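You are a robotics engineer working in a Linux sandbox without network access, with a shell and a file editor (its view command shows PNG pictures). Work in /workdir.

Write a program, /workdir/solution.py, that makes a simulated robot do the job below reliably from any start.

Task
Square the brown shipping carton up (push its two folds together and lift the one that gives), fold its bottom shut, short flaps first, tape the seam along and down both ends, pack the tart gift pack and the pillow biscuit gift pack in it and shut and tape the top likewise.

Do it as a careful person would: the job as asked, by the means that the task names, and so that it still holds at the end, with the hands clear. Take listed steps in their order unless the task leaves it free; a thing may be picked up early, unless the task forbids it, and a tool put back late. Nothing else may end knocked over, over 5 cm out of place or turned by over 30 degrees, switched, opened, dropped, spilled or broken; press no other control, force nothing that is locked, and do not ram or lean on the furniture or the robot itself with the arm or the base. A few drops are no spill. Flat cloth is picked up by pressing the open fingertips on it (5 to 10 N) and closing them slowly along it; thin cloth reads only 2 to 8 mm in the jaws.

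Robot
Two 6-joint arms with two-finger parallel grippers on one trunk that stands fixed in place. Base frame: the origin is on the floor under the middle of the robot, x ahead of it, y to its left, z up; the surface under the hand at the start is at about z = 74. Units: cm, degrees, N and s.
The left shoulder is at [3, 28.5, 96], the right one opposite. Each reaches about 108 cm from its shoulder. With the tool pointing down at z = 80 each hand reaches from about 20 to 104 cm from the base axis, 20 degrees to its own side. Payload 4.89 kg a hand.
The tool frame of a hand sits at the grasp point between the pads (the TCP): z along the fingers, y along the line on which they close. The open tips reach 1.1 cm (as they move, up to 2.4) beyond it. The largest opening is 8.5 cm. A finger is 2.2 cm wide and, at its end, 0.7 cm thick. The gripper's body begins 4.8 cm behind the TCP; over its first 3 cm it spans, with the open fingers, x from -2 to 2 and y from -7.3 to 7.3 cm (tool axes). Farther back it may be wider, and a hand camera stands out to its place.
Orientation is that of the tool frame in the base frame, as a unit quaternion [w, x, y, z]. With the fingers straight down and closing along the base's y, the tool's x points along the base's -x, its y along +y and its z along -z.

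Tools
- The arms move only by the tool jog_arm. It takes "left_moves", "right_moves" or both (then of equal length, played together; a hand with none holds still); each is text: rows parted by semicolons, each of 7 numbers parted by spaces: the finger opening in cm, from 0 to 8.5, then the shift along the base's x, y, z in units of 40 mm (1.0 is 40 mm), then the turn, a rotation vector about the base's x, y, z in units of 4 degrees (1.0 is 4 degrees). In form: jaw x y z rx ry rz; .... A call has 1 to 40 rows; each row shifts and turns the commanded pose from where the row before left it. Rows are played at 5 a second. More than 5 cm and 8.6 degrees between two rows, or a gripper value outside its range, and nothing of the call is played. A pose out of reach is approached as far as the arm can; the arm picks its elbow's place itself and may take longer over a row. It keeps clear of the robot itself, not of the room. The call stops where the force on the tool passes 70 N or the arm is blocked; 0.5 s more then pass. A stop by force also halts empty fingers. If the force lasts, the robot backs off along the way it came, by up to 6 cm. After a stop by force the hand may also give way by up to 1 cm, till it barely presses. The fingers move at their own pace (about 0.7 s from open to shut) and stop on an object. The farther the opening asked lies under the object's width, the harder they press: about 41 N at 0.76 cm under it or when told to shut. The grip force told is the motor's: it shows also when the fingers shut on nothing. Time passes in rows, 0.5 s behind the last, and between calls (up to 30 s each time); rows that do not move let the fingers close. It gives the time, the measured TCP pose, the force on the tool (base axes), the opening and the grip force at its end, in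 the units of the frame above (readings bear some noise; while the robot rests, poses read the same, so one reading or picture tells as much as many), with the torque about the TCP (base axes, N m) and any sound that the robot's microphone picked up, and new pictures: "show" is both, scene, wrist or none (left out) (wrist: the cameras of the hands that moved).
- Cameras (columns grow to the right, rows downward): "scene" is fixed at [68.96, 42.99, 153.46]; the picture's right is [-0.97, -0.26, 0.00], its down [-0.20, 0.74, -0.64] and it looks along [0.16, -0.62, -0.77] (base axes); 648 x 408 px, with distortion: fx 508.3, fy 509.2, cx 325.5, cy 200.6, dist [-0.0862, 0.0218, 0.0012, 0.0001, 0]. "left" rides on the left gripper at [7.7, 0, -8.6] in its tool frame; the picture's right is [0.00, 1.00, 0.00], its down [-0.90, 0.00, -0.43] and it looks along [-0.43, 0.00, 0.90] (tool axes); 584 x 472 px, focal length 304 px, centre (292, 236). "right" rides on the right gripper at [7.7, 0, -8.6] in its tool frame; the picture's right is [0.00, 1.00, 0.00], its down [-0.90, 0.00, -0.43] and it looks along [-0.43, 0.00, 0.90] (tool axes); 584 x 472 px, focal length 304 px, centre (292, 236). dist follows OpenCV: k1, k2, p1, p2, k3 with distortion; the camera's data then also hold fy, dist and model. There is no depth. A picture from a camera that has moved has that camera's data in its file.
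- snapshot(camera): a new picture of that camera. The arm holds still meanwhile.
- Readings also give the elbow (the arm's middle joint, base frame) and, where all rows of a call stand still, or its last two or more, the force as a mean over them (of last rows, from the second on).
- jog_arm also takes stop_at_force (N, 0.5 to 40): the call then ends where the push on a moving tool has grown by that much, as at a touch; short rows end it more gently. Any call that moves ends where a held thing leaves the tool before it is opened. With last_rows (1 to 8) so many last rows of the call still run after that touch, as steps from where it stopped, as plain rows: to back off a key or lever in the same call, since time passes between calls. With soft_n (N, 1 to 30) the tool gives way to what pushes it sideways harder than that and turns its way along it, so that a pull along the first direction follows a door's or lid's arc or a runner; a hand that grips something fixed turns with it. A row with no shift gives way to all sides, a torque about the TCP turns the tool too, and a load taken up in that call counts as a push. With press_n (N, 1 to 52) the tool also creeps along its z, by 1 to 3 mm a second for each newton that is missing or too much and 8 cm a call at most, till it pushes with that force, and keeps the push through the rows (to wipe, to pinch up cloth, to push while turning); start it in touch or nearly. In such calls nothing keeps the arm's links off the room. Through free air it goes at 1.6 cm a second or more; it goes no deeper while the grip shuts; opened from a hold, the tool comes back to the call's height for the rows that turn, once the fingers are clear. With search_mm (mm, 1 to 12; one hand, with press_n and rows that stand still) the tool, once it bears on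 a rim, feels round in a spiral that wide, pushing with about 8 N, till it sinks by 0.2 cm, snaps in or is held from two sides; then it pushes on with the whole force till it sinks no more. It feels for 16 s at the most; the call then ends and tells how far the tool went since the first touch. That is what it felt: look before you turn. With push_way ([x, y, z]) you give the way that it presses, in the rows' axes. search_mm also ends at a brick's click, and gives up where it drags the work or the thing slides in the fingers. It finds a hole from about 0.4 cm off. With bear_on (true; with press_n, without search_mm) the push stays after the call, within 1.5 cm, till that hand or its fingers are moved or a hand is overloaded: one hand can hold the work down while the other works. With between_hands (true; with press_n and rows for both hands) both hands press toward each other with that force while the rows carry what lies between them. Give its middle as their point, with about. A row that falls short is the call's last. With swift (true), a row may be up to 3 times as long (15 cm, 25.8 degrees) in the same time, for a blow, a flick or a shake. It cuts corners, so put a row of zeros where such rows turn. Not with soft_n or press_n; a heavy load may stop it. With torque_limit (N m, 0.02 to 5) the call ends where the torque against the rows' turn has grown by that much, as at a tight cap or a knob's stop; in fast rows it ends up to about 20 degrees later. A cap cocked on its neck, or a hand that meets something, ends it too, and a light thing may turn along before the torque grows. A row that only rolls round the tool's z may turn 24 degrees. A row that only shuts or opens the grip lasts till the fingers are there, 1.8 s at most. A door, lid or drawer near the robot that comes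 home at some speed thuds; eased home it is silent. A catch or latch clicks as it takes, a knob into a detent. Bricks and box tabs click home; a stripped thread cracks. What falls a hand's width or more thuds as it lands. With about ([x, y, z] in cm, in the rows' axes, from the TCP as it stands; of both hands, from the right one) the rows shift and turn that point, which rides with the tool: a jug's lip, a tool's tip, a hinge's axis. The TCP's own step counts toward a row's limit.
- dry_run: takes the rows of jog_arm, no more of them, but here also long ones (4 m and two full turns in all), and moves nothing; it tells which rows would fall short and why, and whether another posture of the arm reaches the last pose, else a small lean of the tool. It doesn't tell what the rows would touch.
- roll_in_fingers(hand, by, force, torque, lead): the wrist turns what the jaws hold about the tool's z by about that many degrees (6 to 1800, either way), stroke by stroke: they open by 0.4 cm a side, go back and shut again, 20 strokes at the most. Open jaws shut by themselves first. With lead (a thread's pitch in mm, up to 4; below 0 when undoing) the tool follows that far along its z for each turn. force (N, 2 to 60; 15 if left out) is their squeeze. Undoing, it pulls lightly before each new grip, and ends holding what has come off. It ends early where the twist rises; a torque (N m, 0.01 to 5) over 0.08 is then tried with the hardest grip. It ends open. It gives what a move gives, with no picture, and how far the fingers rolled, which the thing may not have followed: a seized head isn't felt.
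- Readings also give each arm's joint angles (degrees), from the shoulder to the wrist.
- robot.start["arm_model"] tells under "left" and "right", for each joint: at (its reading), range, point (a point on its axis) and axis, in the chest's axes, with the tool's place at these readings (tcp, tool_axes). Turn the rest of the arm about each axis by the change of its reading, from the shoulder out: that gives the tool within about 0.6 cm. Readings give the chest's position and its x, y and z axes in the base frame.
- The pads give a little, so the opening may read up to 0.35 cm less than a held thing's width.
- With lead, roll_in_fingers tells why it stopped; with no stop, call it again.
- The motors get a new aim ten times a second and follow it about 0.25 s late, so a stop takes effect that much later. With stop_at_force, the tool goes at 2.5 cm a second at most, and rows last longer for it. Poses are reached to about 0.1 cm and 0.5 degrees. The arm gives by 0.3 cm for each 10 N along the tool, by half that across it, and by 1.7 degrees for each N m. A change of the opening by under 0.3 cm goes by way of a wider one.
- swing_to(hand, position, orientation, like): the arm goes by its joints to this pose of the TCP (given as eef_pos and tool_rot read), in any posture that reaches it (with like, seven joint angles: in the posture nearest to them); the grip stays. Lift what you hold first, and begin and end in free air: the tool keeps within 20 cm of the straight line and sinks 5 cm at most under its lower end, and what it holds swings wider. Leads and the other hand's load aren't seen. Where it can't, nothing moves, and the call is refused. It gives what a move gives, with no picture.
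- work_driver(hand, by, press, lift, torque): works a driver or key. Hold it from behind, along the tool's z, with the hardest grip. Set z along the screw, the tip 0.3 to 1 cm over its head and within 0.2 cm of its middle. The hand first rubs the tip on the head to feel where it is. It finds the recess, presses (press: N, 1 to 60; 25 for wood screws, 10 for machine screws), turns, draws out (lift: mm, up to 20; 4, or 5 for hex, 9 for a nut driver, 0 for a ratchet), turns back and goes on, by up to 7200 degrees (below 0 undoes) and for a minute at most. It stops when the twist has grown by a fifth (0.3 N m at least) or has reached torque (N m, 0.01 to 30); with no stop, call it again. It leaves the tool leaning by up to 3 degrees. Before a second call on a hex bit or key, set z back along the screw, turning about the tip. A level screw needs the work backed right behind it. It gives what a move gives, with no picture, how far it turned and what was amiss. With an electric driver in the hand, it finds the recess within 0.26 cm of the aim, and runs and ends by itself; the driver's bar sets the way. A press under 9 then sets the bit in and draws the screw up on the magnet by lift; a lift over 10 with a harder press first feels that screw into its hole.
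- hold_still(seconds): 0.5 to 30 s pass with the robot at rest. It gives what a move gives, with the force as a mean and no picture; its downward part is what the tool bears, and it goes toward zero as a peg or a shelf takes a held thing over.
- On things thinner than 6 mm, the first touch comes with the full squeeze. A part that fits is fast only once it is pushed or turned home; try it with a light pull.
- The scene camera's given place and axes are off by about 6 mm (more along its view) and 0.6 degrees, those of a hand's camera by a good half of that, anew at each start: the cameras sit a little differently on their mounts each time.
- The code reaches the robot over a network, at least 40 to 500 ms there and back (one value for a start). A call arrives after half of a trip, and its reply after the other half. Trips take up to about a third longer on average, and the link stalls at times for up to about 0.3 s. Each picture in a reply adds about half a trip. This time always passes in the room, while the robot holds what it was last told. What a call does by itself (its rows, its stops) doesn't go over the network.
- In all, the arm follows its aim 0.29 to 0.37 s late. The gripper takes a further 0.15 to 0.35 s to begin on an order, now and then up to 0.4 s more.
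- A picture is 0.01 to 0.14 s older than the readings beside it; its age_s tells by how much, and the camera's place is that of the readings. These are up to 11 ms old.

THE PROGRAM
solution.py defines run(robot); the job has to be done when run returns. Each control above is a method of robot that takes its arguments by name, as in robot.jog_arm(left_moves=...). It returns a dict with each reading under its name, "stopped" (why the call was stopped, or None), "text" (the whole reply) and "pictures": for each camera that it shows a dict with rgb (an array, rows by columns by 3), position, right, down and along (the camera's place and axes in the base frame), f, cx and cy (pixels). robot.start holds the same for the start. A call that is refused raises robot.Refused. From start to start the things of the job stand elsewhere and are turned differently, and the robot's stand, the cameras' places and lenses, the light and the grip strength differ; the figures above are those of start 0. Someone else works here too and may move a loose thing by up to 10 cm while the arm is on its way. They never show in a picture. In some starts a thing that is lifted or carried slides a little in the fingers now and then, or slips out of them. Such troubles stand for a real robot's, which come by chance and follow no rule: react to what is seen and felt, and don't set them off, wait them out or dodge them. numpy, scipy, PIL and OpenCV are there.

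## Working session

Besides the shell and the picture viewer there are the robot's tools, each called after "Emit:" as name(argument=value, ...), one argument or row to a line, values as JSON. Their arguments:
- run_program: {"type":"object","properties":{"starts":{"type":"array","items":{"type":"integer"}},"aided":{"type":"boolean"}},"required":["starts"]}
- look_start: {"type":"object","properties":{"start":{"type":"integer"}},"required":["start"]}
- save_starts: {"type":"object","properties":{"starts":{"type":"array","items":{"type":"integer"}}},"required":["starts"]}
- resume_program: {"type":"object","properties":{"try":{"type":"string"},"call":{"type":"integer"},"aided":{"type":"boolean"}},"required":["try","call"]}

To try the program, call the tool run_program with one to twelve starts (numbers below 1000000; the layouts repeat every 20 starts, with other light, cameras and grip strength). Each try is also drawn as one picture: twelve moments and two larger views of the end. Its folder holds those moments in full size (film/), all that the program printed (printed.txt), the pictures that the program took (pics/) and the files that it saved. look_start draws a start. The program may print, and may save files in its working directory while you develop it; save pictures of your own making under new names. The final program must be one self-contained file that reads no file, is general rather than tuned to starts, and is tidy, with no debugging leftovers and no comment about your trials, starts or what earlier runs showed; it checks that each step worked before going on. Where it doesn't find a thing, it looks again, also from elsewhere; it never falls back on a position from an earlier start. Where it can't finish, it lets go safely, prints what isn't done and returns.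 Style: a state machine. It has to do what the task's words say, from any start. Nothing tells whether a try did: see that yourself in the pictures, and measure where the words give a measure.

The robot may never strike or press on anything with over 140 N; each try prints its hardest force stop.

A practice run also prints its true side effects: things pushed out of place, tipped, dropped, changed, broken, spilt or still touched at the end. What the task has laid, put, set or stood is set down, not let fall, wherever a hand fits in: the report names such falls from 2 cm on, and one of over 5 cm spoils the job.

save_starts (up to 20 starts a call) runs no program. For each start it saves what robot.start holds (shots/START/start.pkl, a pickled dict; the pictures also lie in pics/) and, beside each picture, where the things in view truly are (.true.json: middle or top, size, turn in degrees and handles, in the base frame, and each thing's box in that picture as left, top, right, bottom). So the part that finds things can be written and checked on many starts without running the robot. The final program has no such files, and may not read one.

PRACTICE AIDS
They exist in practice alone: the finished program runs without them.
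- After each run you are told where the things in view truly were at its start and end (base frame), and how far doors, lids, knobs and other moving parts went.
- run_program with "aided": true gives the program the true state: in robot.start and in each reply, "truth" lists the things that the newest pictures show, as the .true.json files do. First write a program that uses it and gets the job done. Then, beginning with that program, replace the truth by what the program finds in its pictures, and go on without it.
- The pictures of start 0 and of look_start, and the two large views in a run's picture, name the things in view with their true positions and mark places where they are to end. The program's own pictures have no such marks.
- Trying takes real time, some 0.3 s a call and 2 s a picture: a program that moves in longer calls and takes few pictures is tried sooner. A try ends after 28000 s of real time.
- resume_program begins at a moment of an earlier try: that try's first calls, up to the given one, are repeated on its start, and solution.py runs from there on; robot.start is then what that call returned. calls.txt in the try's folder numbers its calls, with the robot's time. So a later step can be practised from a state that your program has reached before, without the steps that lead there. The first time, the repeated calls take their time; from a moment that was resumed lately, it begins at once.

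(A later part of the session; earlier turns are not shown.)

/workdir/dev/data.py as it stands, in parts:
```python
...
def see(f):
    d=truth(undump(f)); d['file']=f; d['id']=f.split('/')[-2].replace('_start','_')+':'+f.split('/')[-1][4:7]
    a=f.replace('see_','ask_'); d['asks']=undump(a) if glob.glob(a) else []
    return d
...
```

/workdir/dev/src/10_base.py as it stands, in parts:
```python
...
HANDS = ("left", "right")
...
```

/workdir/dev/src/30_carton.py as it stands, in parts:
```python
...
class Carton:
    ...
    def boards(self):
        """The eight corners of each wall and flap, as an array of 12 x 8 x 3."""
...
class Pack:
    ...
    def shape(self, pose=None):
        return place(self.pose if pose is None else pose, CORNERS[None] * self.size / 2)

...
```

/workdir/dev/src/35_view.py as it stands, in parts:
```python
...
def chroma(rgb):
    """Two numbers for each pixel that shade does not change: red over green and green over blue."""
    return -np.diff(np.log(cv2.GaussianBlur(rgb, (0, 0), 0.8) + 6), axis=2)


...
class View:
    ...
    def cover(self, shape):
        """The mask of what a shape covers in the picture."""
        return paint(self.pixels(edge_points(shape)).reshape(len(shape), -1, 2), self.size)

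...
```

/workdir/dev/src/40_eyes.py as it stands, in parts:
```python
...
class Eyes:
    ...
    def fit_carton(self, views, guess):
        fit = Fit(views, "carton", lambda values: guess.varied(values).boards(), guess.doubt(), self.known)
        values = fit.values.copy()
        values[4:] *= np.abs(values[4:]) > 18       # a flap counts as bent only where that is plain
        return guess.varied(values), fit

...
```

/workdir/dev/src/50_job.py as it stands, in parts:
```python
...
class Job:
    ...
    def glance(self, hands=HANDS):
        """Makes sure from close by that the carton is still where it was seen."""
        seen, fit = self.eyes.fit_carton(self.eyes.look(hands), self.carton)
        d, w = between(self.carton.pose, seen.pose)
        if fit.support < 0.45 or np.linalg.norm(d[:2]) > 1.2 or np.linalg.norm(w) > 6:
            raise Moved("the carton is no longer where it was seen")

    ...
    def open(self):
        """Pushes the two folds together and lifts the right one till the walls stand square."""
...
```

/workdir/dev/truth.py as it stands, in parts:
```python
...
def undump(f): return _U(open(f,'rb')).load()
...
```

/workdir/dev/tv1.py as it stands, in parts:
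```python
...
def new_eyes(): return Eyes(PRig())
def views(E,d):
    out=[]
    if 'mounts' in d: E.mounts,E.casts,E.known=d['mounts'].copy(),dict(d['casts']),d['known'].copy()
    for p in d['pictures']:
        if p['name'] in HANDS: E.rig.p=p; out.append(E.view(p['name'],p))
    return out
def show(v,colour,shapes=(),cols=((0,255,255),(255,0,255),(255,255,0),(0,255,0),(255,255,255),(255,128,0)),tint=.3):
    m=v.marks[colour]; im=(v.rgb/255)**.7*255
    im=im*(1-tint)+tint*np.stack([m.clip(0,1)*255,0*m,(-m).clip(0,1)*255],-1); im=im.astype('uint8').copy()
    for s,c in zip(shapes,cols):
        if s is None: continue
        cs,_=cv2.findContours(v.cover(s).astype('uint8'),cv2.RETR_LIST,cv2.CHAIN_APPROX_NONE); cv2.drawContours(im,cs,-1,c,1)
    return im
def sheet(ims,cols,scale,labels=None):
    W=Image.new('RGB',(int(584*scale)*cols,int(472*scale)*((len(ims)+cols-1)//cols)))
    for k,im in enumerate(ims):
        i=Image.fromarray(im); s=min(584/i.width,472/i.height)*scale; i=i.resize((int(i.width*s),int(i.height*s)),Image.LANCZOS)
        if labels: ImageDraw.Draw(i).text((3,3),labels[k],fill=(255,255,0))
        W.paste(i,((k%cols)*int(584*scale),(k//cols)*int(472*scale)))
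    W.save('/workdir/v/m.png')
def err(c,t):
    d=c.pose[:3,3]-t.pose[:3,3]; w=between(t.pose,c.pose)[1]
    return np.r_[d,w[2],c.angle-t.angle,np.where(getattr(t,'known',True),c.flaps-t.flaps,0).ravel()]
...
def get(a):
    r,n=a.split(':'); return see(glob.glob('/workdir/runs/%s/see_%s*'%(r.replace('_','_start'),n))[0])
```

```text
truly, at the start (base frame, cm): brown shipping carton middle [83.2, -11.7, 74.2], turned -87.0 degrees; tart gift pack middle [74.5, 9.0, 75.9], turned -145.0 degrees; brown shipping carton inside top [78.7, -11.9, 81.3], turned -87.0 degrees; pillow biscuit gift pack middle [90.3, 10.5, 75.9], turned -37.0 degrees; brown shipping carton back bottom flap middle [75.3, -26.1, 75.1], turned to 0.0 degrees (shut 90.0, open 0.0); brown shipping carton front bottom flap middle [74.6, -12.1, 74.2], turned to 0.0 degrees (shut 90.0, open 0.0); brown shipping carton right bottom flap middle [75.8, -29.1, 74.4], turned to -0.0 degrees (shut 90.0, open 0.0); brown shipping carton left bottom flap middle [74.8, -9.1, 74.8], turned to 0.0 degrees (shut 90.0, open 0.0); brown shipping carton left wall middle [83.1, -8.6, 74.8], turned to 2.0 degrees (shut 90.0, open 0.0); blue tape gun middle [74.3, -44.5, 76.9], turned 2.0 degrees; brown shipping carton back wall middle [83.9, -25.6, 75.1], turned to 178.0 degrees (shut 90.0, open 0.0)
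truly, at the end (base frame, cm): brown shipping carton middle [65.2, -18.4, 79.2], turned 154.0 degrees; brown shipping carton left top flap middle [74.3, -14.9, 83.9], turned to 89.9 degrees (shut 90.0, open 0.0); brown shipping carton left wall middle [77.5, -16.4, 79.2], turned to 89.7 degrees (shut 90.0, open 0.0); brown shipping carton right top flap middle [62.4, -9.1, 83.9], turned to 89.9 degrees (shut 90.0, open 0.0); brown shipping carton front top flap middle [66.8, -15.2, 84.3], turned to 90.3 degrees (shut 90.0, open 0.0); brown shipping carton back top flap middle [69.9, -8.7, 84.3], turned to 90.3 degrees (shut 90.0, open 0.0); brown shipping carton right wall middle [59.2, -7.5, 79.2], turned to 89.7 degrees (shut 90.0, open 0.0); blue tape gun middle [74.2, -44.7, 76.9], turned -8.0 degrees; brown shipping carton back wall middle [71.5, -5.5, 79.2], turned to 90.3 degrees (shut 90.0, open 0.0); carton leaflet middle [109.4, -20.3, 87.3], turned -79.0 degrees
truly, parts that move: brown shipping carton back bottom flap turns from 90 (shut) to 0 (open) degrees: 0 at the start, 0 to 90.3 on the way, 90 at the end; brown shipping carton front bottom flap turns from 90 (shut) to 0 (open) degrees: 0 at the start, 0 to 90.3 on the way, 90 at the end; brown shipping carton right bottom flap turns from 90 (shut) to 0 (open) degrees: -0 at the start, -2.4 to 141.2 on the way, 89.7 at the end; brown shipping carton left bottom flap turns from 90 (shut) to 0 (open) degrees: 0 at the start, -27.4 to 142.1 on the way, 89.7 at the end; brown shipping carton left wall turns from 90 (shut) to 0 (open) degrees: 2 at the start, 2 to 135 on the way, 89.7 at the end; brown shipping carton back wall turns from 90 (shut) to 0 (open) degrees: 178 at the start, 45 to 178 on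 the way, 90.3 at the end; brown shipping carton left top flap turns from 90 (shut) to 0 (open) degrees: 0 at the start, 0 to 134.6 on the way, 89.9 at the end; brown shipping carton front top flap turns from 90 (shut) to 0 (open) degrees: 0 at the start, -53.1 to 90.3 on the way, 90.3 at the end
  !125  heard: snap
  !284  heard: snap
The carton is packed and taped shut.

start 82: the program ran to its end; ended at 674 s after 230 calls; force stops 0; side effects: none; picture: runs/043_start82/film.png
truly, at the start (base frame, cm): brown shipping carton middle [65.5, -19.4, 74.2], turned -90.0 degrees; tart gift pack middle [59.0, -0.4, 75.9], turned 1.0 degrees; brown shipping carton inside top [61.0, -19.4, 81.3], turned -90.0 degrees; pillow biscuit gift pack middle [77.1, -0.5, 75.9], turned -107.0 degrees; brown shipping carton back bottom flap middle [56.9, -33.4, 75.1], turned to 0.0 degrees (shut 90.0, open 0.0); brown shipping carton back wall middle [65.5, -33.4, 75.1], turned to 178.0 degrees (shut 90.0, open 0.0); brown shipping carton back top flap middle [74.1, -33.4, 75.1], turned to 0.0 degrees (shut 90.0, open 0.0); brown shipping carton front bottom flap middle [56.9, -19.4, 74.2], turned to 0.0 degrees (shut 90.0, open 0.0); blue tape gun middle [64.3, -54.5, 76.9], turned 2.0 degrees; brown shipping carton left bottom flap middle [57.3, -16.4, 74.8], turned to 0.0 degrees (shut 90.0, open 0.0); brown shipping carton left wall middle [65.5, -16.4, 74.8], turned to 2.0 degrees (shut 90.0, open 0.0); brown shipping carton front top flap middle [74.1, -19.4, 74.2], turned to 0.0 degrees (shut 90.0, open 0.0); brown shipping carton left top flap middle [73.7, -16.4, 74.8], turned to 0.0 degrees (shut 90.0, open 0.0); carton leaflet middle [99.9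, -26.4, 87.3], turned -90.0 degrees
truly, at the end (base frame, cm): brown shipping carton middle [65.3, -30.4, 79.2], turned 174.0 degrees; tart gift pack middle [59.1, 0.0, 75.9], turned 2.0 degrees; brown shipping carton inside top [66.1, -23.3, 74.8], turned 174.0 degrees; pillow biscuit gift pack middle [77.1, -0.5, 75.9], turned -107.0 degrees; brown shipping carton back top flap middle [66.5, -14.5, 87.5], turned to -27.1 degrees (shut 90.0, open 0.0); brown shipping carton back wall middle [66.3, -16.1, 79.2], turned to 92.5 degrees (shut 90.0, open 0.0); brown shipping carton right top flap middle [55.7, -22.1, 87.5], turned to 0.4 degrees (shut 90.0, open 0.0); brown shipping carton right wall middle [55.7, -22.1, 79.2], turned to 87.5 degrees (shut 90.0, open 0.0); brown shipping carton back bottom flap middle [65.9, -19.6, 74.2], turned to 90.0 degrees (shut 90.0, open 0.0); brown shipping carton front top flap middle [65.1, -32.1, 87.4], turned to -28.4 degrees (shut 90.0, open 0.0); brown shipping carton right bottom flap middle [59.2, -22.4, 74.5], turned to 89.7 degrees (shut 90.0, open 0.0); brown shipping carton left top flap middle [75.9, -24.4, 87.5], turned to 0.0 degrees (shut 90.0, open 0.0); brown shipping carton left bottom flap middle [72.4, -24.1, 74.5], turned to 89.7 degrees (shut 90.0, open 0.0); brown shipping carton front bottom flap middle [65.7, -26.9, 74.2], turned to 90.0 degrees (shut 90.0, open 0.0); brown shipping carton left wall middle [75.9, -24.4, 79.2], turned to 87.5 degrees (shut 90.0, open 0.0); blue tape gun middle [63.8, -54.4, 76.9], turned -8.0 degrees
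truly, parts that move: brown shipping carton back bottom flap turns from 90 (shut) to 0 (open) degrees: 0 at the start, -0.1 to 90.3 on the way, 90 at the end; brown shipping carton back wall turns from 90 (shut) to 0 (open) degrees: 178 at the start, 45 to 178 on the way, 92.5 at the end; brown shipping carton back top flap turns from 90 (shut) to 0 (open) degrees: 0 at the start, -53.4 to 2.2 on the way, -27.1 at the end; brown shipping carton front bottom flap turns from 90 (shut) to 0 (open) degrees: 0 at the start, 0 to 90.3 on the way, 90 at the end; brown shipping carton left bottom flap turns from 90 (shut) to 0 (open) degrees: 0 at the start, -27.8 to 142.5 on the way, 89.7 at the end; brown shipping carton left wall turns from 90 (shut) to 0 (open) degrees: 2 at the start, 2 to 135 on the way, 87.5 at the end; brown shipping carton front top flap turns from 90 (shut) to 0 (open) degrees: 0 at the start, -55.7 to 2.2 on the way, -28.4 at the end; brown shipping carton left top flap turns from 90 (shut) to 0 (open) degrees: 0 at the start, 0 to 0 on the way, 0 at the end
?3 table None sup [0.3]  0s
  !129  heard: snap
?191 carton None sup [0.47 0.13 0.19 0.11 0.15 0.14]  13s
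@191 put pack: the carton is not where it should be
?196 carton None sup [0.44 0.14 0.21 0.12 0.12 0.17]  12s
@196 put pack: the carton is not where it should be
?201 carton None sup [0.44 0.13 0.2  0.08 0.13 0.14]  12s
@201 put pack: the carton is not where it should be
?206 carton None sup [0.44 0.15 0.17 0.12 0.13 0.14]  12s
@206 put pack: the carton is not where it should be
?211 carton None sup [0.42 0.14 0.18 0.13 0.15 0.15]  12s
@211 put pack: the carton is not where it should be
?216 carton None sup [0.51 0.15 0.18 0.14 0.14 0.14]  11s
@216 put pack: the carton is not where it should be
?221 carton None sup [0.42 0.16 0.19 0.11 0.15 0.15]  13s
@221 put pack: the carton is not where it should be
Not done: packing the tart pack, packing the pillow pack, shutting and taping the top

start 83: the program ran to its end; ended at 834 s after 298 calls; force stops 0; side effects: none; picture: runs/043_start83/film.png
truly, at the start (base frame, cm): brown shipping carton middle [78.1, -11.1, 74.2], turned -76.0 degrees; tart gift pack middle [75.8, 5.2, 75.9], turned 11.0 degrees; brown shipping carton inside top [73.8, -12.2, 81.3], turned -76.0 degrees; pillow biscuit gift pack middle [93.3, 8.4, 75.9], turned -1.0 degrees; brown shipping carton back bottom flap middle [73.1, -26.8, 75.1], turned to 0.0 degrees (shut 90.0, open 0.0); brown shipping carton front bottom flap middle [69.7, -13.2, 74.2], turned to 0.0 degrees (shut 90.0, open 0.0); brown shipping carton left bottom flap middle [69.4, -10.2, 74.8], turned to 0.0 degrees (shut 90.0, open 0.0); brown shipping carton back wall middle [81.5, -24.7, 75.1], turned to 178.0 degrees (shut 90.0, open 0.0); brown shipping carton left wall middle [77.4, -8.2, 74.8], turned to 2.0 degrees (shut 90.0, open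 0.0); blue tape gun middle [79.3, -44.5, 76.9], turned 2.0 degrees; brown shipping carton back top flap middle [89.8, -22.7, 75.1], turned to 0.0 degrees (shut 90.0, open 0.0); brown shipping carton left top flap middle [85.4, -6.2, 74.8], turned to 0.0 degrees (shut 90.0, open 0.0); brown shipping carton front top flap middle [86.5, -9.1, 74.2], turned to 0.0 degrees (shut 90.0, open 0.0)
truly, at the end (base frame, cm): brown shipping carton middle [69.5, -18.3, 79.2], turned 150.0 degrees; brown shipping carton left top flap middle [78.7, -15.3, 83.9], turned to 89.9 degrees (shut 90.0, open 0.0); brown shipping carton left wall middle [81.8, -17.0, 79.2], turned to 89.2 degrees (shut 90.0, open 0.0); brown shipping carton right top flap middle [67.2, -8.7, 83.9], turned to 89.9 degrees (shut 90.0, open 0.0); brown shipping carton front top flap middle [71.2, -15.2, 84.3], turned to 90.3 degrees (shut 90.0, open 0.0); brown shipping carton back top flap middle [74.7, -8.8, 84.3], turned to 90.3 degrees (shut 90.0, open 0.0); brown shipping carton right wall middle [64.1, -6.9, 79.2], turned to 89.2 degrees (shut 90.0, open 0.0); carton leaflet middle [108.8, -26.8, 87.3], turned -85.0 degrees; blue tape gun middle [80.0, -45.1, 76.9], turned -9.0 degrees; brown shipping carton back wall middle [76.4, -5.7, 79.2], turned to 90.8 degrees (shut 90.0, open 0.0)
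truly, parts that move: brown shipping carton back bottom flap turns from 90 (shut) to 0 (open) degrees: 0 at the start, -1.5 to 90.3 on the way, 90 at the end; brown shipping carton front bottom flap turns from 90 (shut) to 0 (open) degrees: 0 at the start, -1.3 to 90.3 on the way, 90 at the end; brown shipping carton left bottom flap turns from 90 (shut) to 0 (open) degrees: 0 at the start, -26.3 to 144.1 on the way, 89.7 at the end; brown shipping carton back wall turns from 90 (shut) to 0 (open) degrees: 178 at the start, 45 to 178 on the way, 90.8 at the end; brown shipping carton left wall turns from 90 (shut) to 0 (open) degrees: 2 at the start, 2 to 135 on the way, 89.2 at the end; brown shipping carton back top flap turns from 90 (shut) to 0 (open) degrees: 0 at the start, -53.7 to 90.3 on the way, 90.3 at the end; brown shipping carton left top flap turns from 90 (shut) to 0 (open) degrees: 0 at the start, 0 to 136.7 on the way, 89.9 at the end; brown shipping carton front top flap turns from 90 (shut) to 0 (open) degrees: 0 at the start, -54.3 to 90.3 on the way, 90.3 at the end
  !123  heard: snap
  !281  heard: snap
The carton is packed and taped shut.

start 84: the program ran to its end; ended at 918 s after 341 calls; force stops 0; side effects: none; picture: runs/043_start84/film.png
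truly, at the start (base frame, cm): brown shipping carton middle [78.2, -9.6, 74.2], turned -92.0 degrees; tart gift pack middle [80.6, 12.1, 75.9], turned 10.0 degrees; brown shipping carton inside top [73.7, -9.5, 81.3], turned -92.0 degrees; pillow biscuit gift pack middle [97.6, 5.2, 75.9], turned 177.0 degrees; brown shipping carton back bottom flap middle [69.1, -23.3, 75.1], turned to 0.0 degrees (shut 90.0, open 0.0); brown shipping carton back wall middle [77.8, -23.6, 75.1], turned to 178.0 degrees (shut 90.0, open 0.0); brown shipping carton front bottom flap middle [69.5, -9.3, 74.2], turned to 0.0 degrees (shut 90.0, open 0.0); blue tape gun middle [79.3, -44.5, 76.9], turned 2.0 degrees; brown shipping carton left bottom flap middle [70.0, -6.3, 74.8], turned to 0.0 degrees (shut 90.0, open 0.0); brown shipping carton back top flap middle [86.4, -23.8, 75.1], turned to 0.0 degrees (shut 90.0, open 0.0); brown shipping carton left wall middle [78.2, -6.6, 74.8], turned to 2.0 degrees (shut 90.0, open 0.0); brown shipping carton front top flap middle [86.8, -9.8, 74.2], turned to 0.0 degrees (shut 90.0, open 0.0)
truly, at the end (base frame, cm): brown shipping carton middle [68.9, -19.7, 79.2], turned 173.0 degrees; tart gift pack middle [74.2, -13.3, 76.6], turned -97.0 degrees; brown shipping carton inside top [69.7, -12.6, 74.8], turned 173.0 degrees; pillow biscuit gift pack middle [97.6, 3.8, 75.9], turned -162.0 degrees; brown shipping carton back top flap middle [70.2, -3.8, 87.5], turned to -27.0 degrees (shut 90.0, open 0.0); brown shipping carton front top flap middle [68.7, -21.3, 87.5], turned to -27.1 degrees (shut 90.0, open 0.0); brown shipping carton right top flap middle [59.3, -11.4, 87.5], turned to 0.0 degrees (shut 90.0, open 0.0); brown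 shipping carton back wall middle [70.0, -5.4, 79.2], turned to 92.5 degrees (shut 90.0, open 0.0); brown shipping carton right wall middle [59.3, -11.4, 79.2], turned to 87.5 degrees (shut 90.0, open 0.0); brown shipping carton left top flap middle [79.6, -13.7, 87.5], turned to 0.0 degrees (shut 90.0, open 0.0); brown shipping carton back bottom flap middle [69.6, -8.9, 74.2], turned to 90.0 degrees (shut 90.0, open 0.0); brown shipping carton right bottom flap middle [62.9, -11.7, 74.5], turned to 89.7 degrees (shut 90.0, open 0.0); brown shipping carton front bottom flap middle [69.3, -16.2, 74.2], turned to 90.0 degrees (shut 90.0, open 0.0); brown shipping carton left wall middle [79.6, -13.7, 79.2], turned to 87.5 degrees (shut 90.0, open 0.0)
truly, parts that move: brown shipping carton back bottom flap turns from 90 (shut) to 0 (open) degrees: 0 at the start, -0.1 to 90.3 on the way, 90 at the end; brown shipping carton back wall turns from 90 (shut) to 0 (open) degrees: 178 at the start, 45 to 178 on the way, 92.5 at the end; brown shipping carton front bottom flap turns from 90 (shut) to 0 (open) degrees: 0 at the start, 0 to 90.3 on the way, 90 at the end; brown shipping carton left bottom flap turns from 90 (shut) to 0 (open) degrees: 0 at the start, -26.6 to 143.7 on the way, 89.7 at the end; brown shipping carton back top flap turns from 90 (shut) to 0 (open) degrees: 0 at the start, -53.6 to 2.4 on the way, -27 at the end; brown shipping carton left wall turns from 90 (shut) to 0 (open) degrees: 2 at the start, 2 to 135 on the way, 87.5 at the end; brown shipping carton front top flap turns from 90 (shut) to 0 (open) degrees: 0 at the start, -53.8 to 1.4 on the way, -27.1 at the end; brown shipping carton left top flap turns from 90 (shut) to 0 (open) degrees: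 0 at the start, 0 to 0 on the way, 0 at the end
?3 pack pillow[98.3  5.4 75.9] y-3.8 w5.6 sup [0.81 0.67] err [0.7 0.2 0. ] 2s
  !95  right hand out of reach, approached as far as the arm can: row 18 (row 18: joint 3 at its end (1 is at the shoulder); short by 0.5 cm and 1.0 degrees)
  !104  right hand out of reach, approached as far as the arm can: row 1 (row 1: joint 3 at its end (1 is at the shoulder); short by 0.5 cm and 0.0 degrees)
  !108  right hand out of reach, approached as far as the arm can: row 1 (row 1: joint 3 at its end (1 is at the shoulder); short by 0.5 cm and 0.0 degrees)
  !109  right hand out of reach, approached as far as the arm can: row 2 (row 2: joint 3 at its end (1 is at the shoulder); short by 0.5 cm and 1.0 degrees)
  !110  right hand out of reach, approached as far as the arm can: row 1 (row 1: joint 3 at its end (1 is at the shoulder); short by 0.3 cm and 0.0 degrees)
  !111  right hand out of reach, approached as far as the arm can: row 1 (row 1: joint 3 at its end (1 is at the shoulder); short by 0.3 cm and 0.0 degrees)
  !112  right hand out of reach, approached as far as the arm can: row 2 (row 2: joint 3 at its end (1 is at the shoulder); short by 0.3 cm and 0.0 degrees)
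@112 tape far end: a move was out of reach
  !116  heard: snap
  !188  heard: snap
@267 take pack: the pillow pack is not in the fingers
@280 take pack: the pillow pack is not in the fingers
@293 take pack: the pillow pack is not in the fingers
@306 take pack: the pillow pack is not in the fingers
@319 take pack: the pillow pack is not in the fingers
@332 take pack: the pillow pack is not in the fingers
Not done: packing the pillow pack, shutting and taping the top

start 85: the program ran to its end; ended at 842 s after 316 calls; force stops 0; side effects: none; picture: runs/043_start85/film.png
truly, at the start (base frame, cm): brown shipping carton middle [75.2, -24.7, 74.2], turned -1.0 degrees; tart gift pack middle [70.9, -0.8, 75.9], turned 73.0 degrees; brown shipping carton inside top [75.1, -29.2, 81.3], turned -1.0 degrees; pillow biscuit gift pack middle [88.9, -1.4, 75.9], turned 69.0 degrees; brown shipping carton left bottom flap middle [72.0, -32.9, 74.8], turned to 0.0 degrees (shut 90.0, open 0.0); brown shipping carton front bottom flap middle [75.0, -33.3, 74.2], turned to 0.0 degrees (shut 90.0, open 0.0); brown shipping carton left wall middle [72.2, -24.6, 74.8], turned to 2.0 degrees (shut 90.0, open 0.0); brown shipping carton left top flap middle [72.4, -16.4, 74.8], turned to 0.0 degrees (shut 90.0, open 0.0); brown shipping carton front top flap middle [75.4, -16.1, 74.2], turned to 0.0 degrees (shut 90.0, open 0.0); blue tape gun middle [79.4, -54.5, 76.9], turned 2.0 degrees; brown shipping carton back bottom flap middle [89.0, -33.6, 75.1], turned to 0.0 degrees (shut 90.0, open 0.0); brown shipping carton back wall middle [89.2, -25.0, 75.1], turned to 178.0 degrees (shut 90.0, open 0.0); brown shipping carton back top flap middle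 [89.4, -16.4, 75.1], turned to 0.0 degrees (shut 90.0, open 0.0)
truly, at the end (base frame, cm): brown shipping carton middle [69.2, -27.2, 79.2], turned 146.0 degrees; brown shipping carton left top flap middle [78.6, -24.8, 83.9], turned to 89.9 degrees (shut 90.0, open 0.0); brown shipping carton left wall middle [81.6, -26.8, 79.2], turned to 89.2 degrees (shut 90.0, open 0.0); brown shipping carton front top flap middle [71.2, -24.2, 84.3], turned to 90.3 degrees (shut 90.0, open 0.0); brown shipping carton right top flap middle [67.6, -17.4, 83.9], turned to 89.9 degrees (shut 90.0, open 0.0); brown shipping carton back top flap middle [75.0, -18.1, 84.3], turned to 90.3 degrees (shut 90.0, open 0.0); brown shipping carton right wall middle [64.6, -15.5, 79.2], turned to 89.2 degrees (shut 90.0, open 0.0); blue tape gun middle [79.7, -54.8, 76.9], turned -8.0 degrees; brown shipping carton back wall middle [77.0, -15.1, 79.2], turned to 90.8 degrees (shut 90.0, open 0.0); carton leaflet middle [112.1, -26.3, 87.3], turned -97.0 degrees
truly, parts that move: brown shipping carton left bottom flap turns from 90 (shut) to 0 (open) degrees: 0 at the start, -26.4 to 142.4 on the way, 89.7 at the end; brown shipping carton front bottom flap turns from 90 (shut) to 0 (open) degrees: 0 at the start, 0 to 90.3 on the way, 90 at the end; brown shipping carton left wall turns from 90 (shut) to 0 (open) degrees: 2 at the start, 2 to 135 on the way, 89.2 at the end; brown shipping carton left top flap turns from 90 (shut) to 0 (open) degrees: 0 at the start, 0 to 136.5 on the way, 89.9 at the end; brown shipping carton front top flap turns from 90 (shut) to 0 (open) degrees: 0 at the start, -54.2 to 90.4 on the way, 90.3 at the end; brown shipping carton back bottom flap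 turns from 90 (shut) to 0 (open) degrees: 0 at the start, 0 to 90.3 on the way, 90 at the end; brown shipping carton back wall turns from 90 (shut) to 0 (open) degrees: 178 at the start, 45 to 178 on the way, 90.8 at the end; brown shipping carton back top flap turns from 90 (shut) to 0 (open) degrees: 0 at the start, -53.9 to 90.3 on the way, 90.3 at the end
  !145  heard: snap
  !300  heard: snap
The carton is packed and taped shut.

start 86: the program ran to its end; ended at 865 s after 297 calls; force stops 0; side effects: none; picture: runs/043_start86/film.png
truly, at the start (base frame, cm): brown shipping carton middle [73.8, -6.7, 74.2], turned -111.0 degrees; tart gift pack middle [61.7, 13.9, 75.9], turned -120.0 degrees; brown shipping carton inside top [69.6, -5.1, 81.3], turned -111.0 degrees; pillow biscuit gift pack middle [85.8, 13.5, 75.9], turned 132.0 degrees; brown shipping carton back bottom flap middle [60.7, -16.7, 75.1], turned to 0.0 degrees (shut 90.0, open 0.0); brown shipping carton back wall middle [68.8, -19.8, 75.1], turned to 178.0 degrees (shut 90.0, open 0.0); blue tape gun middle [69.3, -39.5, 76.9], turned 2.0 degrees; brown shipping carton back top flap middle [76.9, -22.8, 75.1], turned to 0.0 degrees (shut 90.0, open 0.0); brown shipping carton front bottom flap middle [65.7, -3.6, 74.2], turned to 0.0 degrees (shut 90.0, open 0.0); brown shipping carton left bottom flap middle [67.1, -1.0, 74.8], turned to 0.0 degrees (shut 90.0, open 0.0); brown shipping carton left wall middle [74.8, -3.9, 74.8], turned to 2.0 degrees (shut 90.0, open 0.0); brown shipping carton front top flap middle [81.8, -9.8, 74.2], turned to 0.0 degrees (shut 90.0, open 0.0); brown shipping carton left top flap middle [82.5, -6.8, 74.8], turned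 to 0.0 degrees (shut 90.0, open 0.0)
truly, at the end (base frame, cm): brown shipping carton middle [63.6, -13.9, 79.2], turned 155.0 degrees; brown shipping carton left top flap middle [72.5, -10.2, 83.9], turned to 89.9 degrees (shut 90.0, open 0.0); brown shipping carton left wall middle [75.8, -11.6, 79.2], turned to 89.3 degrees (shut 90.0, open 0.0); brown shipping carton front top flap middle [65.1, -10.6, 84.3], turned to 90.3 degrees (shut 90.0, open 0.0); brown shipping carton right top flap middle [60.6, -4.5, 83.9], turned to 89.9 degrees (shut 90.0, open 0.0); brown shipping carton back top flap middle [68.0, -4.0, 84.3], turned to 90.3 degrees (shut 90.0, open 0.0); brown shipping carton right wall middle [57.4, -3.0, 79.2], turned to 89.3 degrees (shut 90.0, open 0.0); carton leaflet middle [103.4, -22.5, 87.3], turned -79.0 degrees; brown shipping carton back wall middle [69.6, -0.8, 79.2], turned to 90.7 degrees (shut 90.0, open 0.0); blue tape gun middle [69.0, -39.5, 76.9], turned -8.0 degrees
truly, parts that move: brown shipping carton back bottom flap turns from 90 (shut) to 0 (open) degrees: 0 at the start, -0.7 to 90.3 on the way, 90 at the end; brown shipping carton back wall turns from 90 (shut) to 0 (open) degrees: 178 at the start, 45 to 178 on the way, 90.7 at the end; brown shipping carton back top flap turns from 90 (shut) to 0 (open) degrees: 0 at the start, -53.7 to 90.3 on the way, 90.3 at the end; brown shipping carton front bottom flap turns from 90 (shut) to 0 (open) degrees: 0 at the start, 0 to 90.3 on the way, 90 at the end; brown shipping carton left bottom flap turns from 90 (shut) to 0 (open) degrees: 0 at the start, -26.6 to 143.7 on the way, 89.7 at the end; brown shipping carton left wall turns from 90 (shut) to 0 (open)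 degrees: 2 at the start, 2 to 135 on the way, 89.3 at the end; brown shipping carton front top flap turns from 90 (shut) to 0 (open) degrees: 0 at the start, -55.4 to 90.3 on the way, 90.3 at the end; brown shipping carton left top flap turns from 90 (shut) to 0 (open) degrees: 0 at the start, 0 to 137.9 on the way, 89.9 at the end
  !124  heard: snap
  !282  heard: snap
The carton is packed and taped shut.
```

```bash
cd /workdir/dev; cat tv8.py; export OMP_NUM_THREADS=1; python3 tv8.py 043_82:191 043_79:186 043_82/trouble191 043_84/trouble267; for s in 80 84; do grep -A7 -E "== take pack" ../runs/043_start$s/log.txt | grep -v "^--" | cut -c1-200 | sed -n 8,26p; done
```

```text
from tv1 import *
ims=[]
for a in sys.argv[1:]:
    if '/' in a: ims.append(np.array(Image.open('/workdir/runs/'+a.replace('_','_start')+'.png').convert('RGB')))
    else:
        d=get(a); E=new_eyes(); ims+=[show(v,'gun',[],tint=0) for v in views(E,d)]
sheet(ims,min(len(ims),3),1.0)
#195 in_carton 39.0625 sup []  0s
== take pack @198 t518
#200 pack pillow[93.8  0.8 75.9] y-11.8 w5.6 sup [0.97 0.4 ] err [0.1 0.  0. ] 0s
#202 pack pillow[93.6  0.7 75.9] y-11.4 w5.6 sup [0.88 0.61] err [-0.1 -0.1  0. ] 0s
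#204  t=542 L p[94.   0.9 77.4] F[-1.1 -0.4  7.2] T[0.22 0.02 0.  ] w6.50 R p[ 54.8 -29.8 108.4] F[0.2 0.6 0.4] T[ 0.02  0.04 -0.04] w8.49
take pack: the pillow pack is not in the fingers
== recover @205 t542
== look @208 t551
#211 carton K[ 68.6 -17.6  79.2] y172 z-1.00 a87 [[90, 90, 90, 90], [0, 0, -27, -27]] sup [0.87 0.87 0.87] err [ 0.1 -0.2 -0. ] 0.0 a-0 f1 2s
== take pack @211 t556
#213 pack pillow[93.7  0.4 75.9] y-5.8 w5.6 sup [0.82 0.5 ] err [ 0.2 -0.1  0. ] 0s
#215 pack pillow[93.5  0.4 75.9] y-4.9 w5.6 sup [0.83 0.54] err [-0.  -0.1  0. ] 0s
#217  t=579 L p[93.8  0.5 77.3] F[1.1 0.6 8.1] T[ 0.21  0.03 -0.02] w6.52 R p[ 54.9 -29.8 108.3] F[ 0.2  0.5 -0.2] T[-0.01  0.   -0.02] w8.49
take pack: the pillow pack is not in the fingers
== recover @218 t579
== look @221 t588
#224 carton K[ 68.6 -17.6  79.2] y172 z-1.00 a87 [[90, 90, 90, 90], [0, 0, -27, -27]] sup [0.87] err [ 0.1 -0.2 -0. ] 0.0 a-0 f1 1s
== take pack @224 t593
#226 pack pillow[93.6  0.  75.9] y0.8 w5.6 sup [0.77 0.6 ] err [ 0.2 -0.1  0. ] 0s
#258 in_carton 38.0625 sup []  0s
== take pack @261 t699
#263 pack pillow[97.6  5.2 75.9] y-3.9 w5.6 sup [0.91 0.45] err [ 0. -0.  0.] 0s
#265 pack pillow[97.6  5.  75.9] y-3.2 w5.6 sup [0.9  0.64] err [ 0.  -0.2  0. ] 0s
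#267  t=723 L p[97.7  5.2 77.5] F[ 1.5 -1.1  4.5] T[ 0.16  0.   -0.01] w6.42 R p[ 55.5 -24.9 108.3] F[ 0.3 -0.3 -0.3] T[-0.01  0.04 -0.04] w8.53
take pack: the pillow pack is not in the fingers
== recover @268 t723
== look @271 t732
#274 carton K[ 69.5 -12.6  79.2] y173 z-1.00 a87 [[90, 90, 90, 90], [0, 0, -27, -27]] sup [0.89] err [ 0.1 -0.1 -0. ] 0.1 a-0 f0 1s
== take pack @274 t737
#276 pack pillow[97.5  4.8 75.9] y4.2 w5.6 sup [0.73 0.61] err [0. 0. 0.] 0s
#278 pack pillow[97.6  4.7 75.9] y5.2 w5.6 sup [0.92 0.63] err [ 0.1 -0.1  0. ] 0s
#280  t=760 L p[97.5  4.9 77.3] F[0.2 0.1 3.4] T[ 0.13  0.   -0.07] w6.52 R p[ 55.7 -24.9 108.3] F[-0.3 -0.4  0. ] T[ 0.    0.   -0.03] w8.53
take pack: the pillow pack is not in the fingers
== recover @281 t760
== look @284 t769
#287 carton K[ 69.5 -12.6  79.2] y173 z-1.00 a87 [[90, 90, 90, 90], [0, 0, -27, -27]] sup [0.89] err [ 0.1 -0.1 -0. ] 0.1 a-0 f0 1s
== take pack @287 t773
#289 pack pillow[97.5  4.5 75.9] y11.7 w5.6 sup [0.74 0.65] err [-0.   0.1  0. ] 0sTraceback (most recent call last):
  File "/workdir/dev/tv8.py", line 4, in <module>
    if '/' in a: ims.append(np.array(Image.open('/workdir/runs/'+a.replace('_','_start')+'.png').convert('RGB')))
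                                     ~~~~~~~~~~^^^^^^^^^^^^^^^^^^^^^^^^^^^^^^^^^^^^^^^^^^^^^^^^^
    fp = builtins.open(filename, "rb")
FileNotFoundError: [Errno 2] No such file or directory: '/workdir/runs/043_start82/trouble191.png'
```

View /workdir/v/m.png

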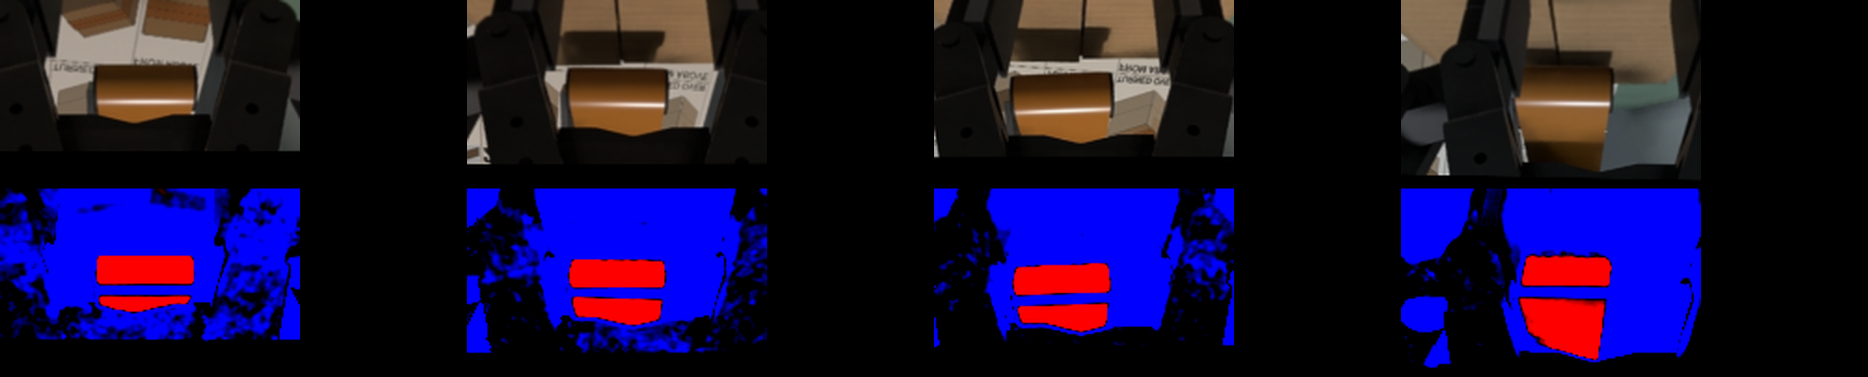

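```bash
cd /workdir/dev; cat tv1.py | head -60; ls ../runs/043_start82 | grep -E "trouble|see_1[89]" | tr '\n' ' '
```

```text
from data import *
from PIL import Image, ImageDraw
import time
class PRig:
    def pose(s,h): return s.p['tools'][h]
    def width(s,h): return s.p['jaws'][h]
def new_eyes(): return Eyes(PRig())
def views(E,d):
    out=[]
    if 'mounts' in d: E.mounts,E.casts,E.known=d['mounts'].copy(),dict(d['casts']),d['known'].copy()
    for p in d['pictures']:
        if p['name'] in HANDS: E.rig.p=p; out.append(E.view(p['name'],p))
    return out
def show(v,colour,shapes=(),cols=((0,255,255),(255,0,255),(255,255,0),(0,255,0),(255,255,255),(255,128,0)),tint=.3):
    m=v.marks[colour]; im=(v.rgb/255)**.7*255
    im=im*(1-tint)+tint*np.stack([m.clip(0,1)*255,0*m,(-m).clip(0,1)*255],-1); im=im.astype('uint8').copy()
    for s,c in zip(shapes,cols):
        if s is None: continue
        cs,_=cv2.findContours(v.cover(s).astype('uint8'),cv2.RETR_LIST,cv2.CHAIN_APPROX_NONE); cv2.drawContours(im,cs,-1,c,1)
    return im
def sheet(ims,cols,scale,labels=None):
    W=Image.new('RGB',(int(584*scale)*cols,int(472*scale)*((len(ims)+cols-1)//cols)))
    for k,im in enumerate(ims):
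        i=Image.fromarray(im); s=min(584/i.width,472/i.height)*scale; i=i.resize((int(i.width*s),int(i.height*s)),Image.LANCZOS)
        if labels: ImageDraw.Draw(i).text((3,3),labels[k],fill=(255,255,0))
        W.paste(i,((k%cols)*int(584*scale),(k//cols)*int(472*scale)))
    W.save('/workdir/v/m.png')
def err(c,t):
    d=c.pose[:3,3]-t.pose[:3,3]; w=between(t.pose,c.pose)[1]
    return np.r_[d,w[2],c.angle-t.angle,np.where(getattr(t,'known',True),c.flaps-t.flaps,0).ravel()]
def perr(p,t,per=360): return None if p is None else np.r_[(p-t)[:2,3],wrap(heading(p)-heading(t),per)].round(1)
def get(a):
    r,n=a.split(':'); return see(glob.glob('/workdir/runs/%s/see_%s*'%(r.replace('_','_start'),n))[0])
see_180.pkl see_182.pkl see_184.pkl see_191.pkl see_196.pkl trouble192.pkl trouble192.png trouble197.pkl trouble197.png trouble202.pkl trouble202.png trouble207.pkl trouble207.png trouble212.pkl trouble212.png trouble217.pkl trouble217.png trouble222.pkl trouble222.png 
```

```bash
cd /workdir/dev; cat > tv10.py <<'EOF'
"""tv10.py RUN_START:N ... : re-run the recorded vision calls and draw them"""
from tv1 import *
ims=[];lab=[]
for a in sys.argv[1:]:
    if '/' in a: ims.append(np.array(Image.open('/workdir/runs/'+a.replace('_','_start')+'.png').convert('RGB'))); lab.append(a); continue
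    d=get(a); E=new_eyes(); V=views(E,d); r,n=a.split(':')
    for name,args,res in undump(glob.glob('/workdir/runs/%s/ask_%s*'%(r.replace('_','_start'),n))[0]):
        if name in('carton','fit_carton'):
            c,f=E.fit_carton(V,args[0]); print(a,name,'sup %.2f len %d'%(f.support,f.length),err(c,args[0]).round(1),'res',res is not None)
            ims+=[show(v,'carton',[args[0].boards(),c.boards()]) for v in V]; lab+=[a]*len(V)
        if name=='pack':
            ims+=[show(v,args[0].name,[res.shape()] if res else [],tint=.1) for v in V]; lab+=[a]*len(V)
sheet(ims,min(len(ims),3),.9,lab)
EOF
grep -n "undump\|def see" data.py | head -3; export OMP_NUM_THREADS=1; python3 tv10.py 043_82:191 043_79:186 043_82/trouble192 043_84/trouble268
```

```text
23:def see(f):
24:    d=truth(undump(f)); d['file']=f; d['id']=f.split('/')[-2].replace('_start','_')+':'+f.split('/')[-1][4:7]
25:    a=f.replace('see_','ask_'); d['asks']=undump(a) if glob.glob(a) else []
043_82:191 carton sup 0.48 len 1919 [-0.1  0.1  0.   0.1  1.   0.   0.   0.   0.   0.   0.   0.   0. ] res False
043_79:186 carton sup 0.72 len 1806 [-0.3  0.1  0.   0.1  0.6  0.   0.   0.   0.   0.   0.   0.   0. ] res False
```

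View /workdir/v/m.png

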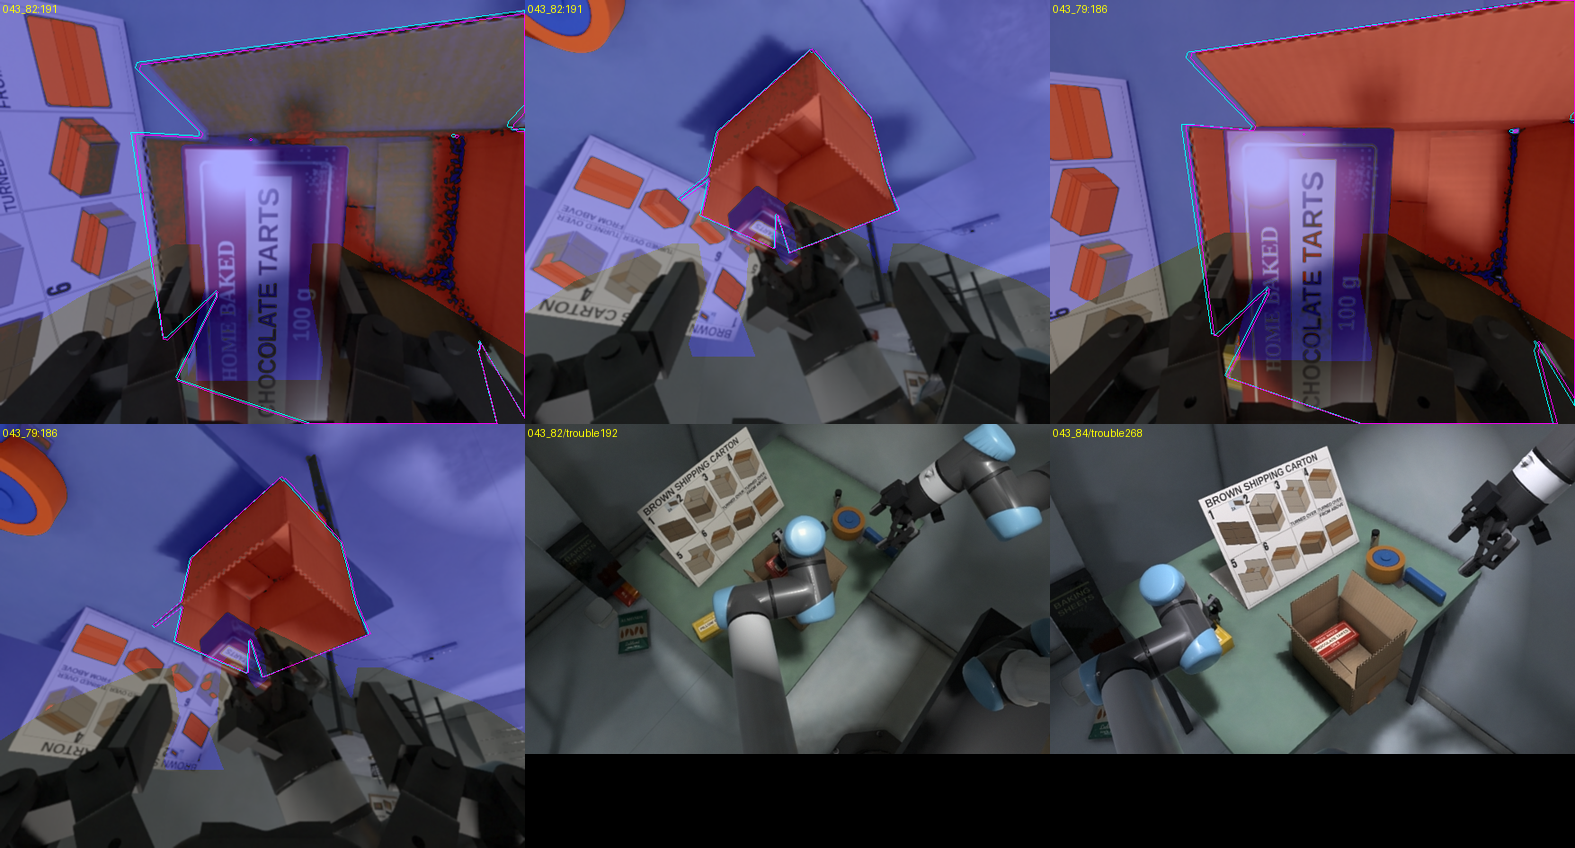

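```bash
cd /workdir/dev; cat > c1.py <<'EOF'
from tv1 import *
# per start and camera: cast, and chroma (less cast) of pixels inside the true/fitted carton outline
import collections
for run in sorted(glob.glob('/workdir/runs/04[23]_start*')):
    S=collections.defaultdict(list); C={}
    for f in sorted(glob.glob(run+'/see_*.pkl'))[1::3]:
        d=see(f); E=new_eyes()
        res=[r for n,a,r in d['asks'] if n=='carton' and r is not None]
        if not res: continue
        for v in views(E,d):
            m=cv2.erode(v.cover(res[0].boards())*v.clear,np.ones((9,9)))>0
            m&=(v.rgb.max(2)>70)&(v.marks['tart']<-.5)&(v.marks['pillow']<-.5)
            c=(chroma(v.rgb)-v.cast)[m]; S[v.hand].append(np.c_[c,c.sum(1),v.rgb.max(2)[m]][::7]); C[v.hand]=v.cast
    o=run[-11:]
    for h in HANDS:
        a=np.vstack(S[h]); o+=' |%s cast%s warm%s sum%s'%(h[0],C[h].round(2),np.percentile(a[:,0],[3,50]).round(2),np.percentile(a[:,2],[3,50]).round(2))
    print(o)
d=get('043_82:191');E=new_eyes();v=views(E,d)[0];c=chroma(v.rgb)-v.cast
print(v.cast,c[60:100,300:400].mean((0,1)),v.rgb[60:100,300:400].mean((0,1)),'table',c[10:40,100:140].mean((0,1)),'paper',c[290:300,100:120].mean((0,1)))
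EOF
export OMP_NUM_THREADS=1; python3 c1.py
```

```text
042_start65 |l cast[-0.04 -0.07] warm[0.05 0.2 ] sum[0.18 0.51] |r cast[-0.04 -0.07] warm[0.17 0.21] sum[0.45 0.55]
042_start68 |l cast[ 0.04 -0.  ] warm[-0.    0.18] sum[0.07 0.48] |r cast[0.08 0.03] warm[0.16 0.2 ] sum[0.44 0.55]
042_start71 |l cast[0.05 0.06] warm[0.14 0.2 ] sum[0.48 0.54] |r cast[0.08 0.05] warm[0.16 0.2 ] sum[0.46 0.55]
042_start72 |l cast[ 0.01 -0.01] warm[0.18 0.21] sum[0.48 0.55] |r cast[ 0.03 -0.04] warm[0.17 0.21] sum[0.47 0.55]
042_start73 |l cast[-0.03  0.  ] warm[0.04 0.19] sum[0.16 0.5 ] |r cast[ 0.01 -0.01] warm[0.16 0.21] sum[0.44 0.55]
042_start74 |l cast[-0.06 -0.09] warm[0.19 0.22] sum[0.48 0.56] |r cast[-0.08 -0.09] warm[0.19 0.22] sum[0.49 0.56]
043_start75 |l cast[0.06 0.04] warm[0.17 0.21] sum[0.48 0.55] |r cast[-0.03 -0.02] warm[0.19 0.21] sum[0.5  0.56]
043_start76 |l cast[ 0.03 -0.  ] warm[0.02 0.19] sum[0.11 0.5 ] |r cast[-0.   -0.02] warm[0.16 0.21] sum[0.41 0.54]
043_start77 |l cast[-0.01 -0.02] warm[0.   0.18] sum[0.03 0.48] |r cast[0.01 0.  ] warm[0.15 0.21] sum[0.42 0.55]
043_start78 |l cast[ 0.   -0.01] warm[0.02 0.18] sum[0.09 0.48] |r cast[-0.03 -0.03] warm[0.15 0.2 ] sum[0.42 0.54]
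043_start79 |l cast[0.05 0.02] warm[-0.03  0.18] sum[0.02 0.48] |r cast[0.01 0.01] warm[0.14 0.21] sum[0.4  0.55]
043_start80 |l cast[-0.01 -0.02] warm[0.04 0.18] sum[0.17 0.47] |r cast[-0.06 -0.04] warm[0.14 0.2 ] sum[0.38 0.54]
043_start81 |l cast[0.01 0.03] warm[0.17 0.2 ] sum[0.48 0.54] |r cast[0.03 0.02] warm[0.18 0.2 ] sum[0.48 0.55]
043_start82 |l cast[0. 0.] warm[0.17 0.2 ] sum[0.35 0.4 ] |r cast[ 0.   -0.05] warm[0.17 0.21] sum[0.49 0.55]
043_start83 |l cast[0.   0.03] warm[0.18 0.21] sum[0.48 0.55] |r cast[0.04 0.02] warm[0.18 0.21] sum[0.49 0.55]
043_start84 |l cast[-0.03 -0.1 ] warm[0.15 0.2 ] sum[0.49 0.53] |r cast[-0.02 -0.08] warm[0.18 0.21] sum[0.49 0.55]
043_start85 |l cast[0.02 0.02] warm[0.19 0.21] sum[0.48 0.55] |r cast[ 0.01 -0.02] warm[0.19 0.21] sum[0.49 0.55]
043_start86 |l cast[0.03 0.04] warm[0.18 0.21] sum[0.48 0.55] |r cast[0.06 0.03] warm[0.17 0.2 ] sum[0.47 0.55]
[0. 0.] [0.17 0.15] [95.59 79.68 67.69] table [-0.03 -0.02] paper [0.19 0.19]
```

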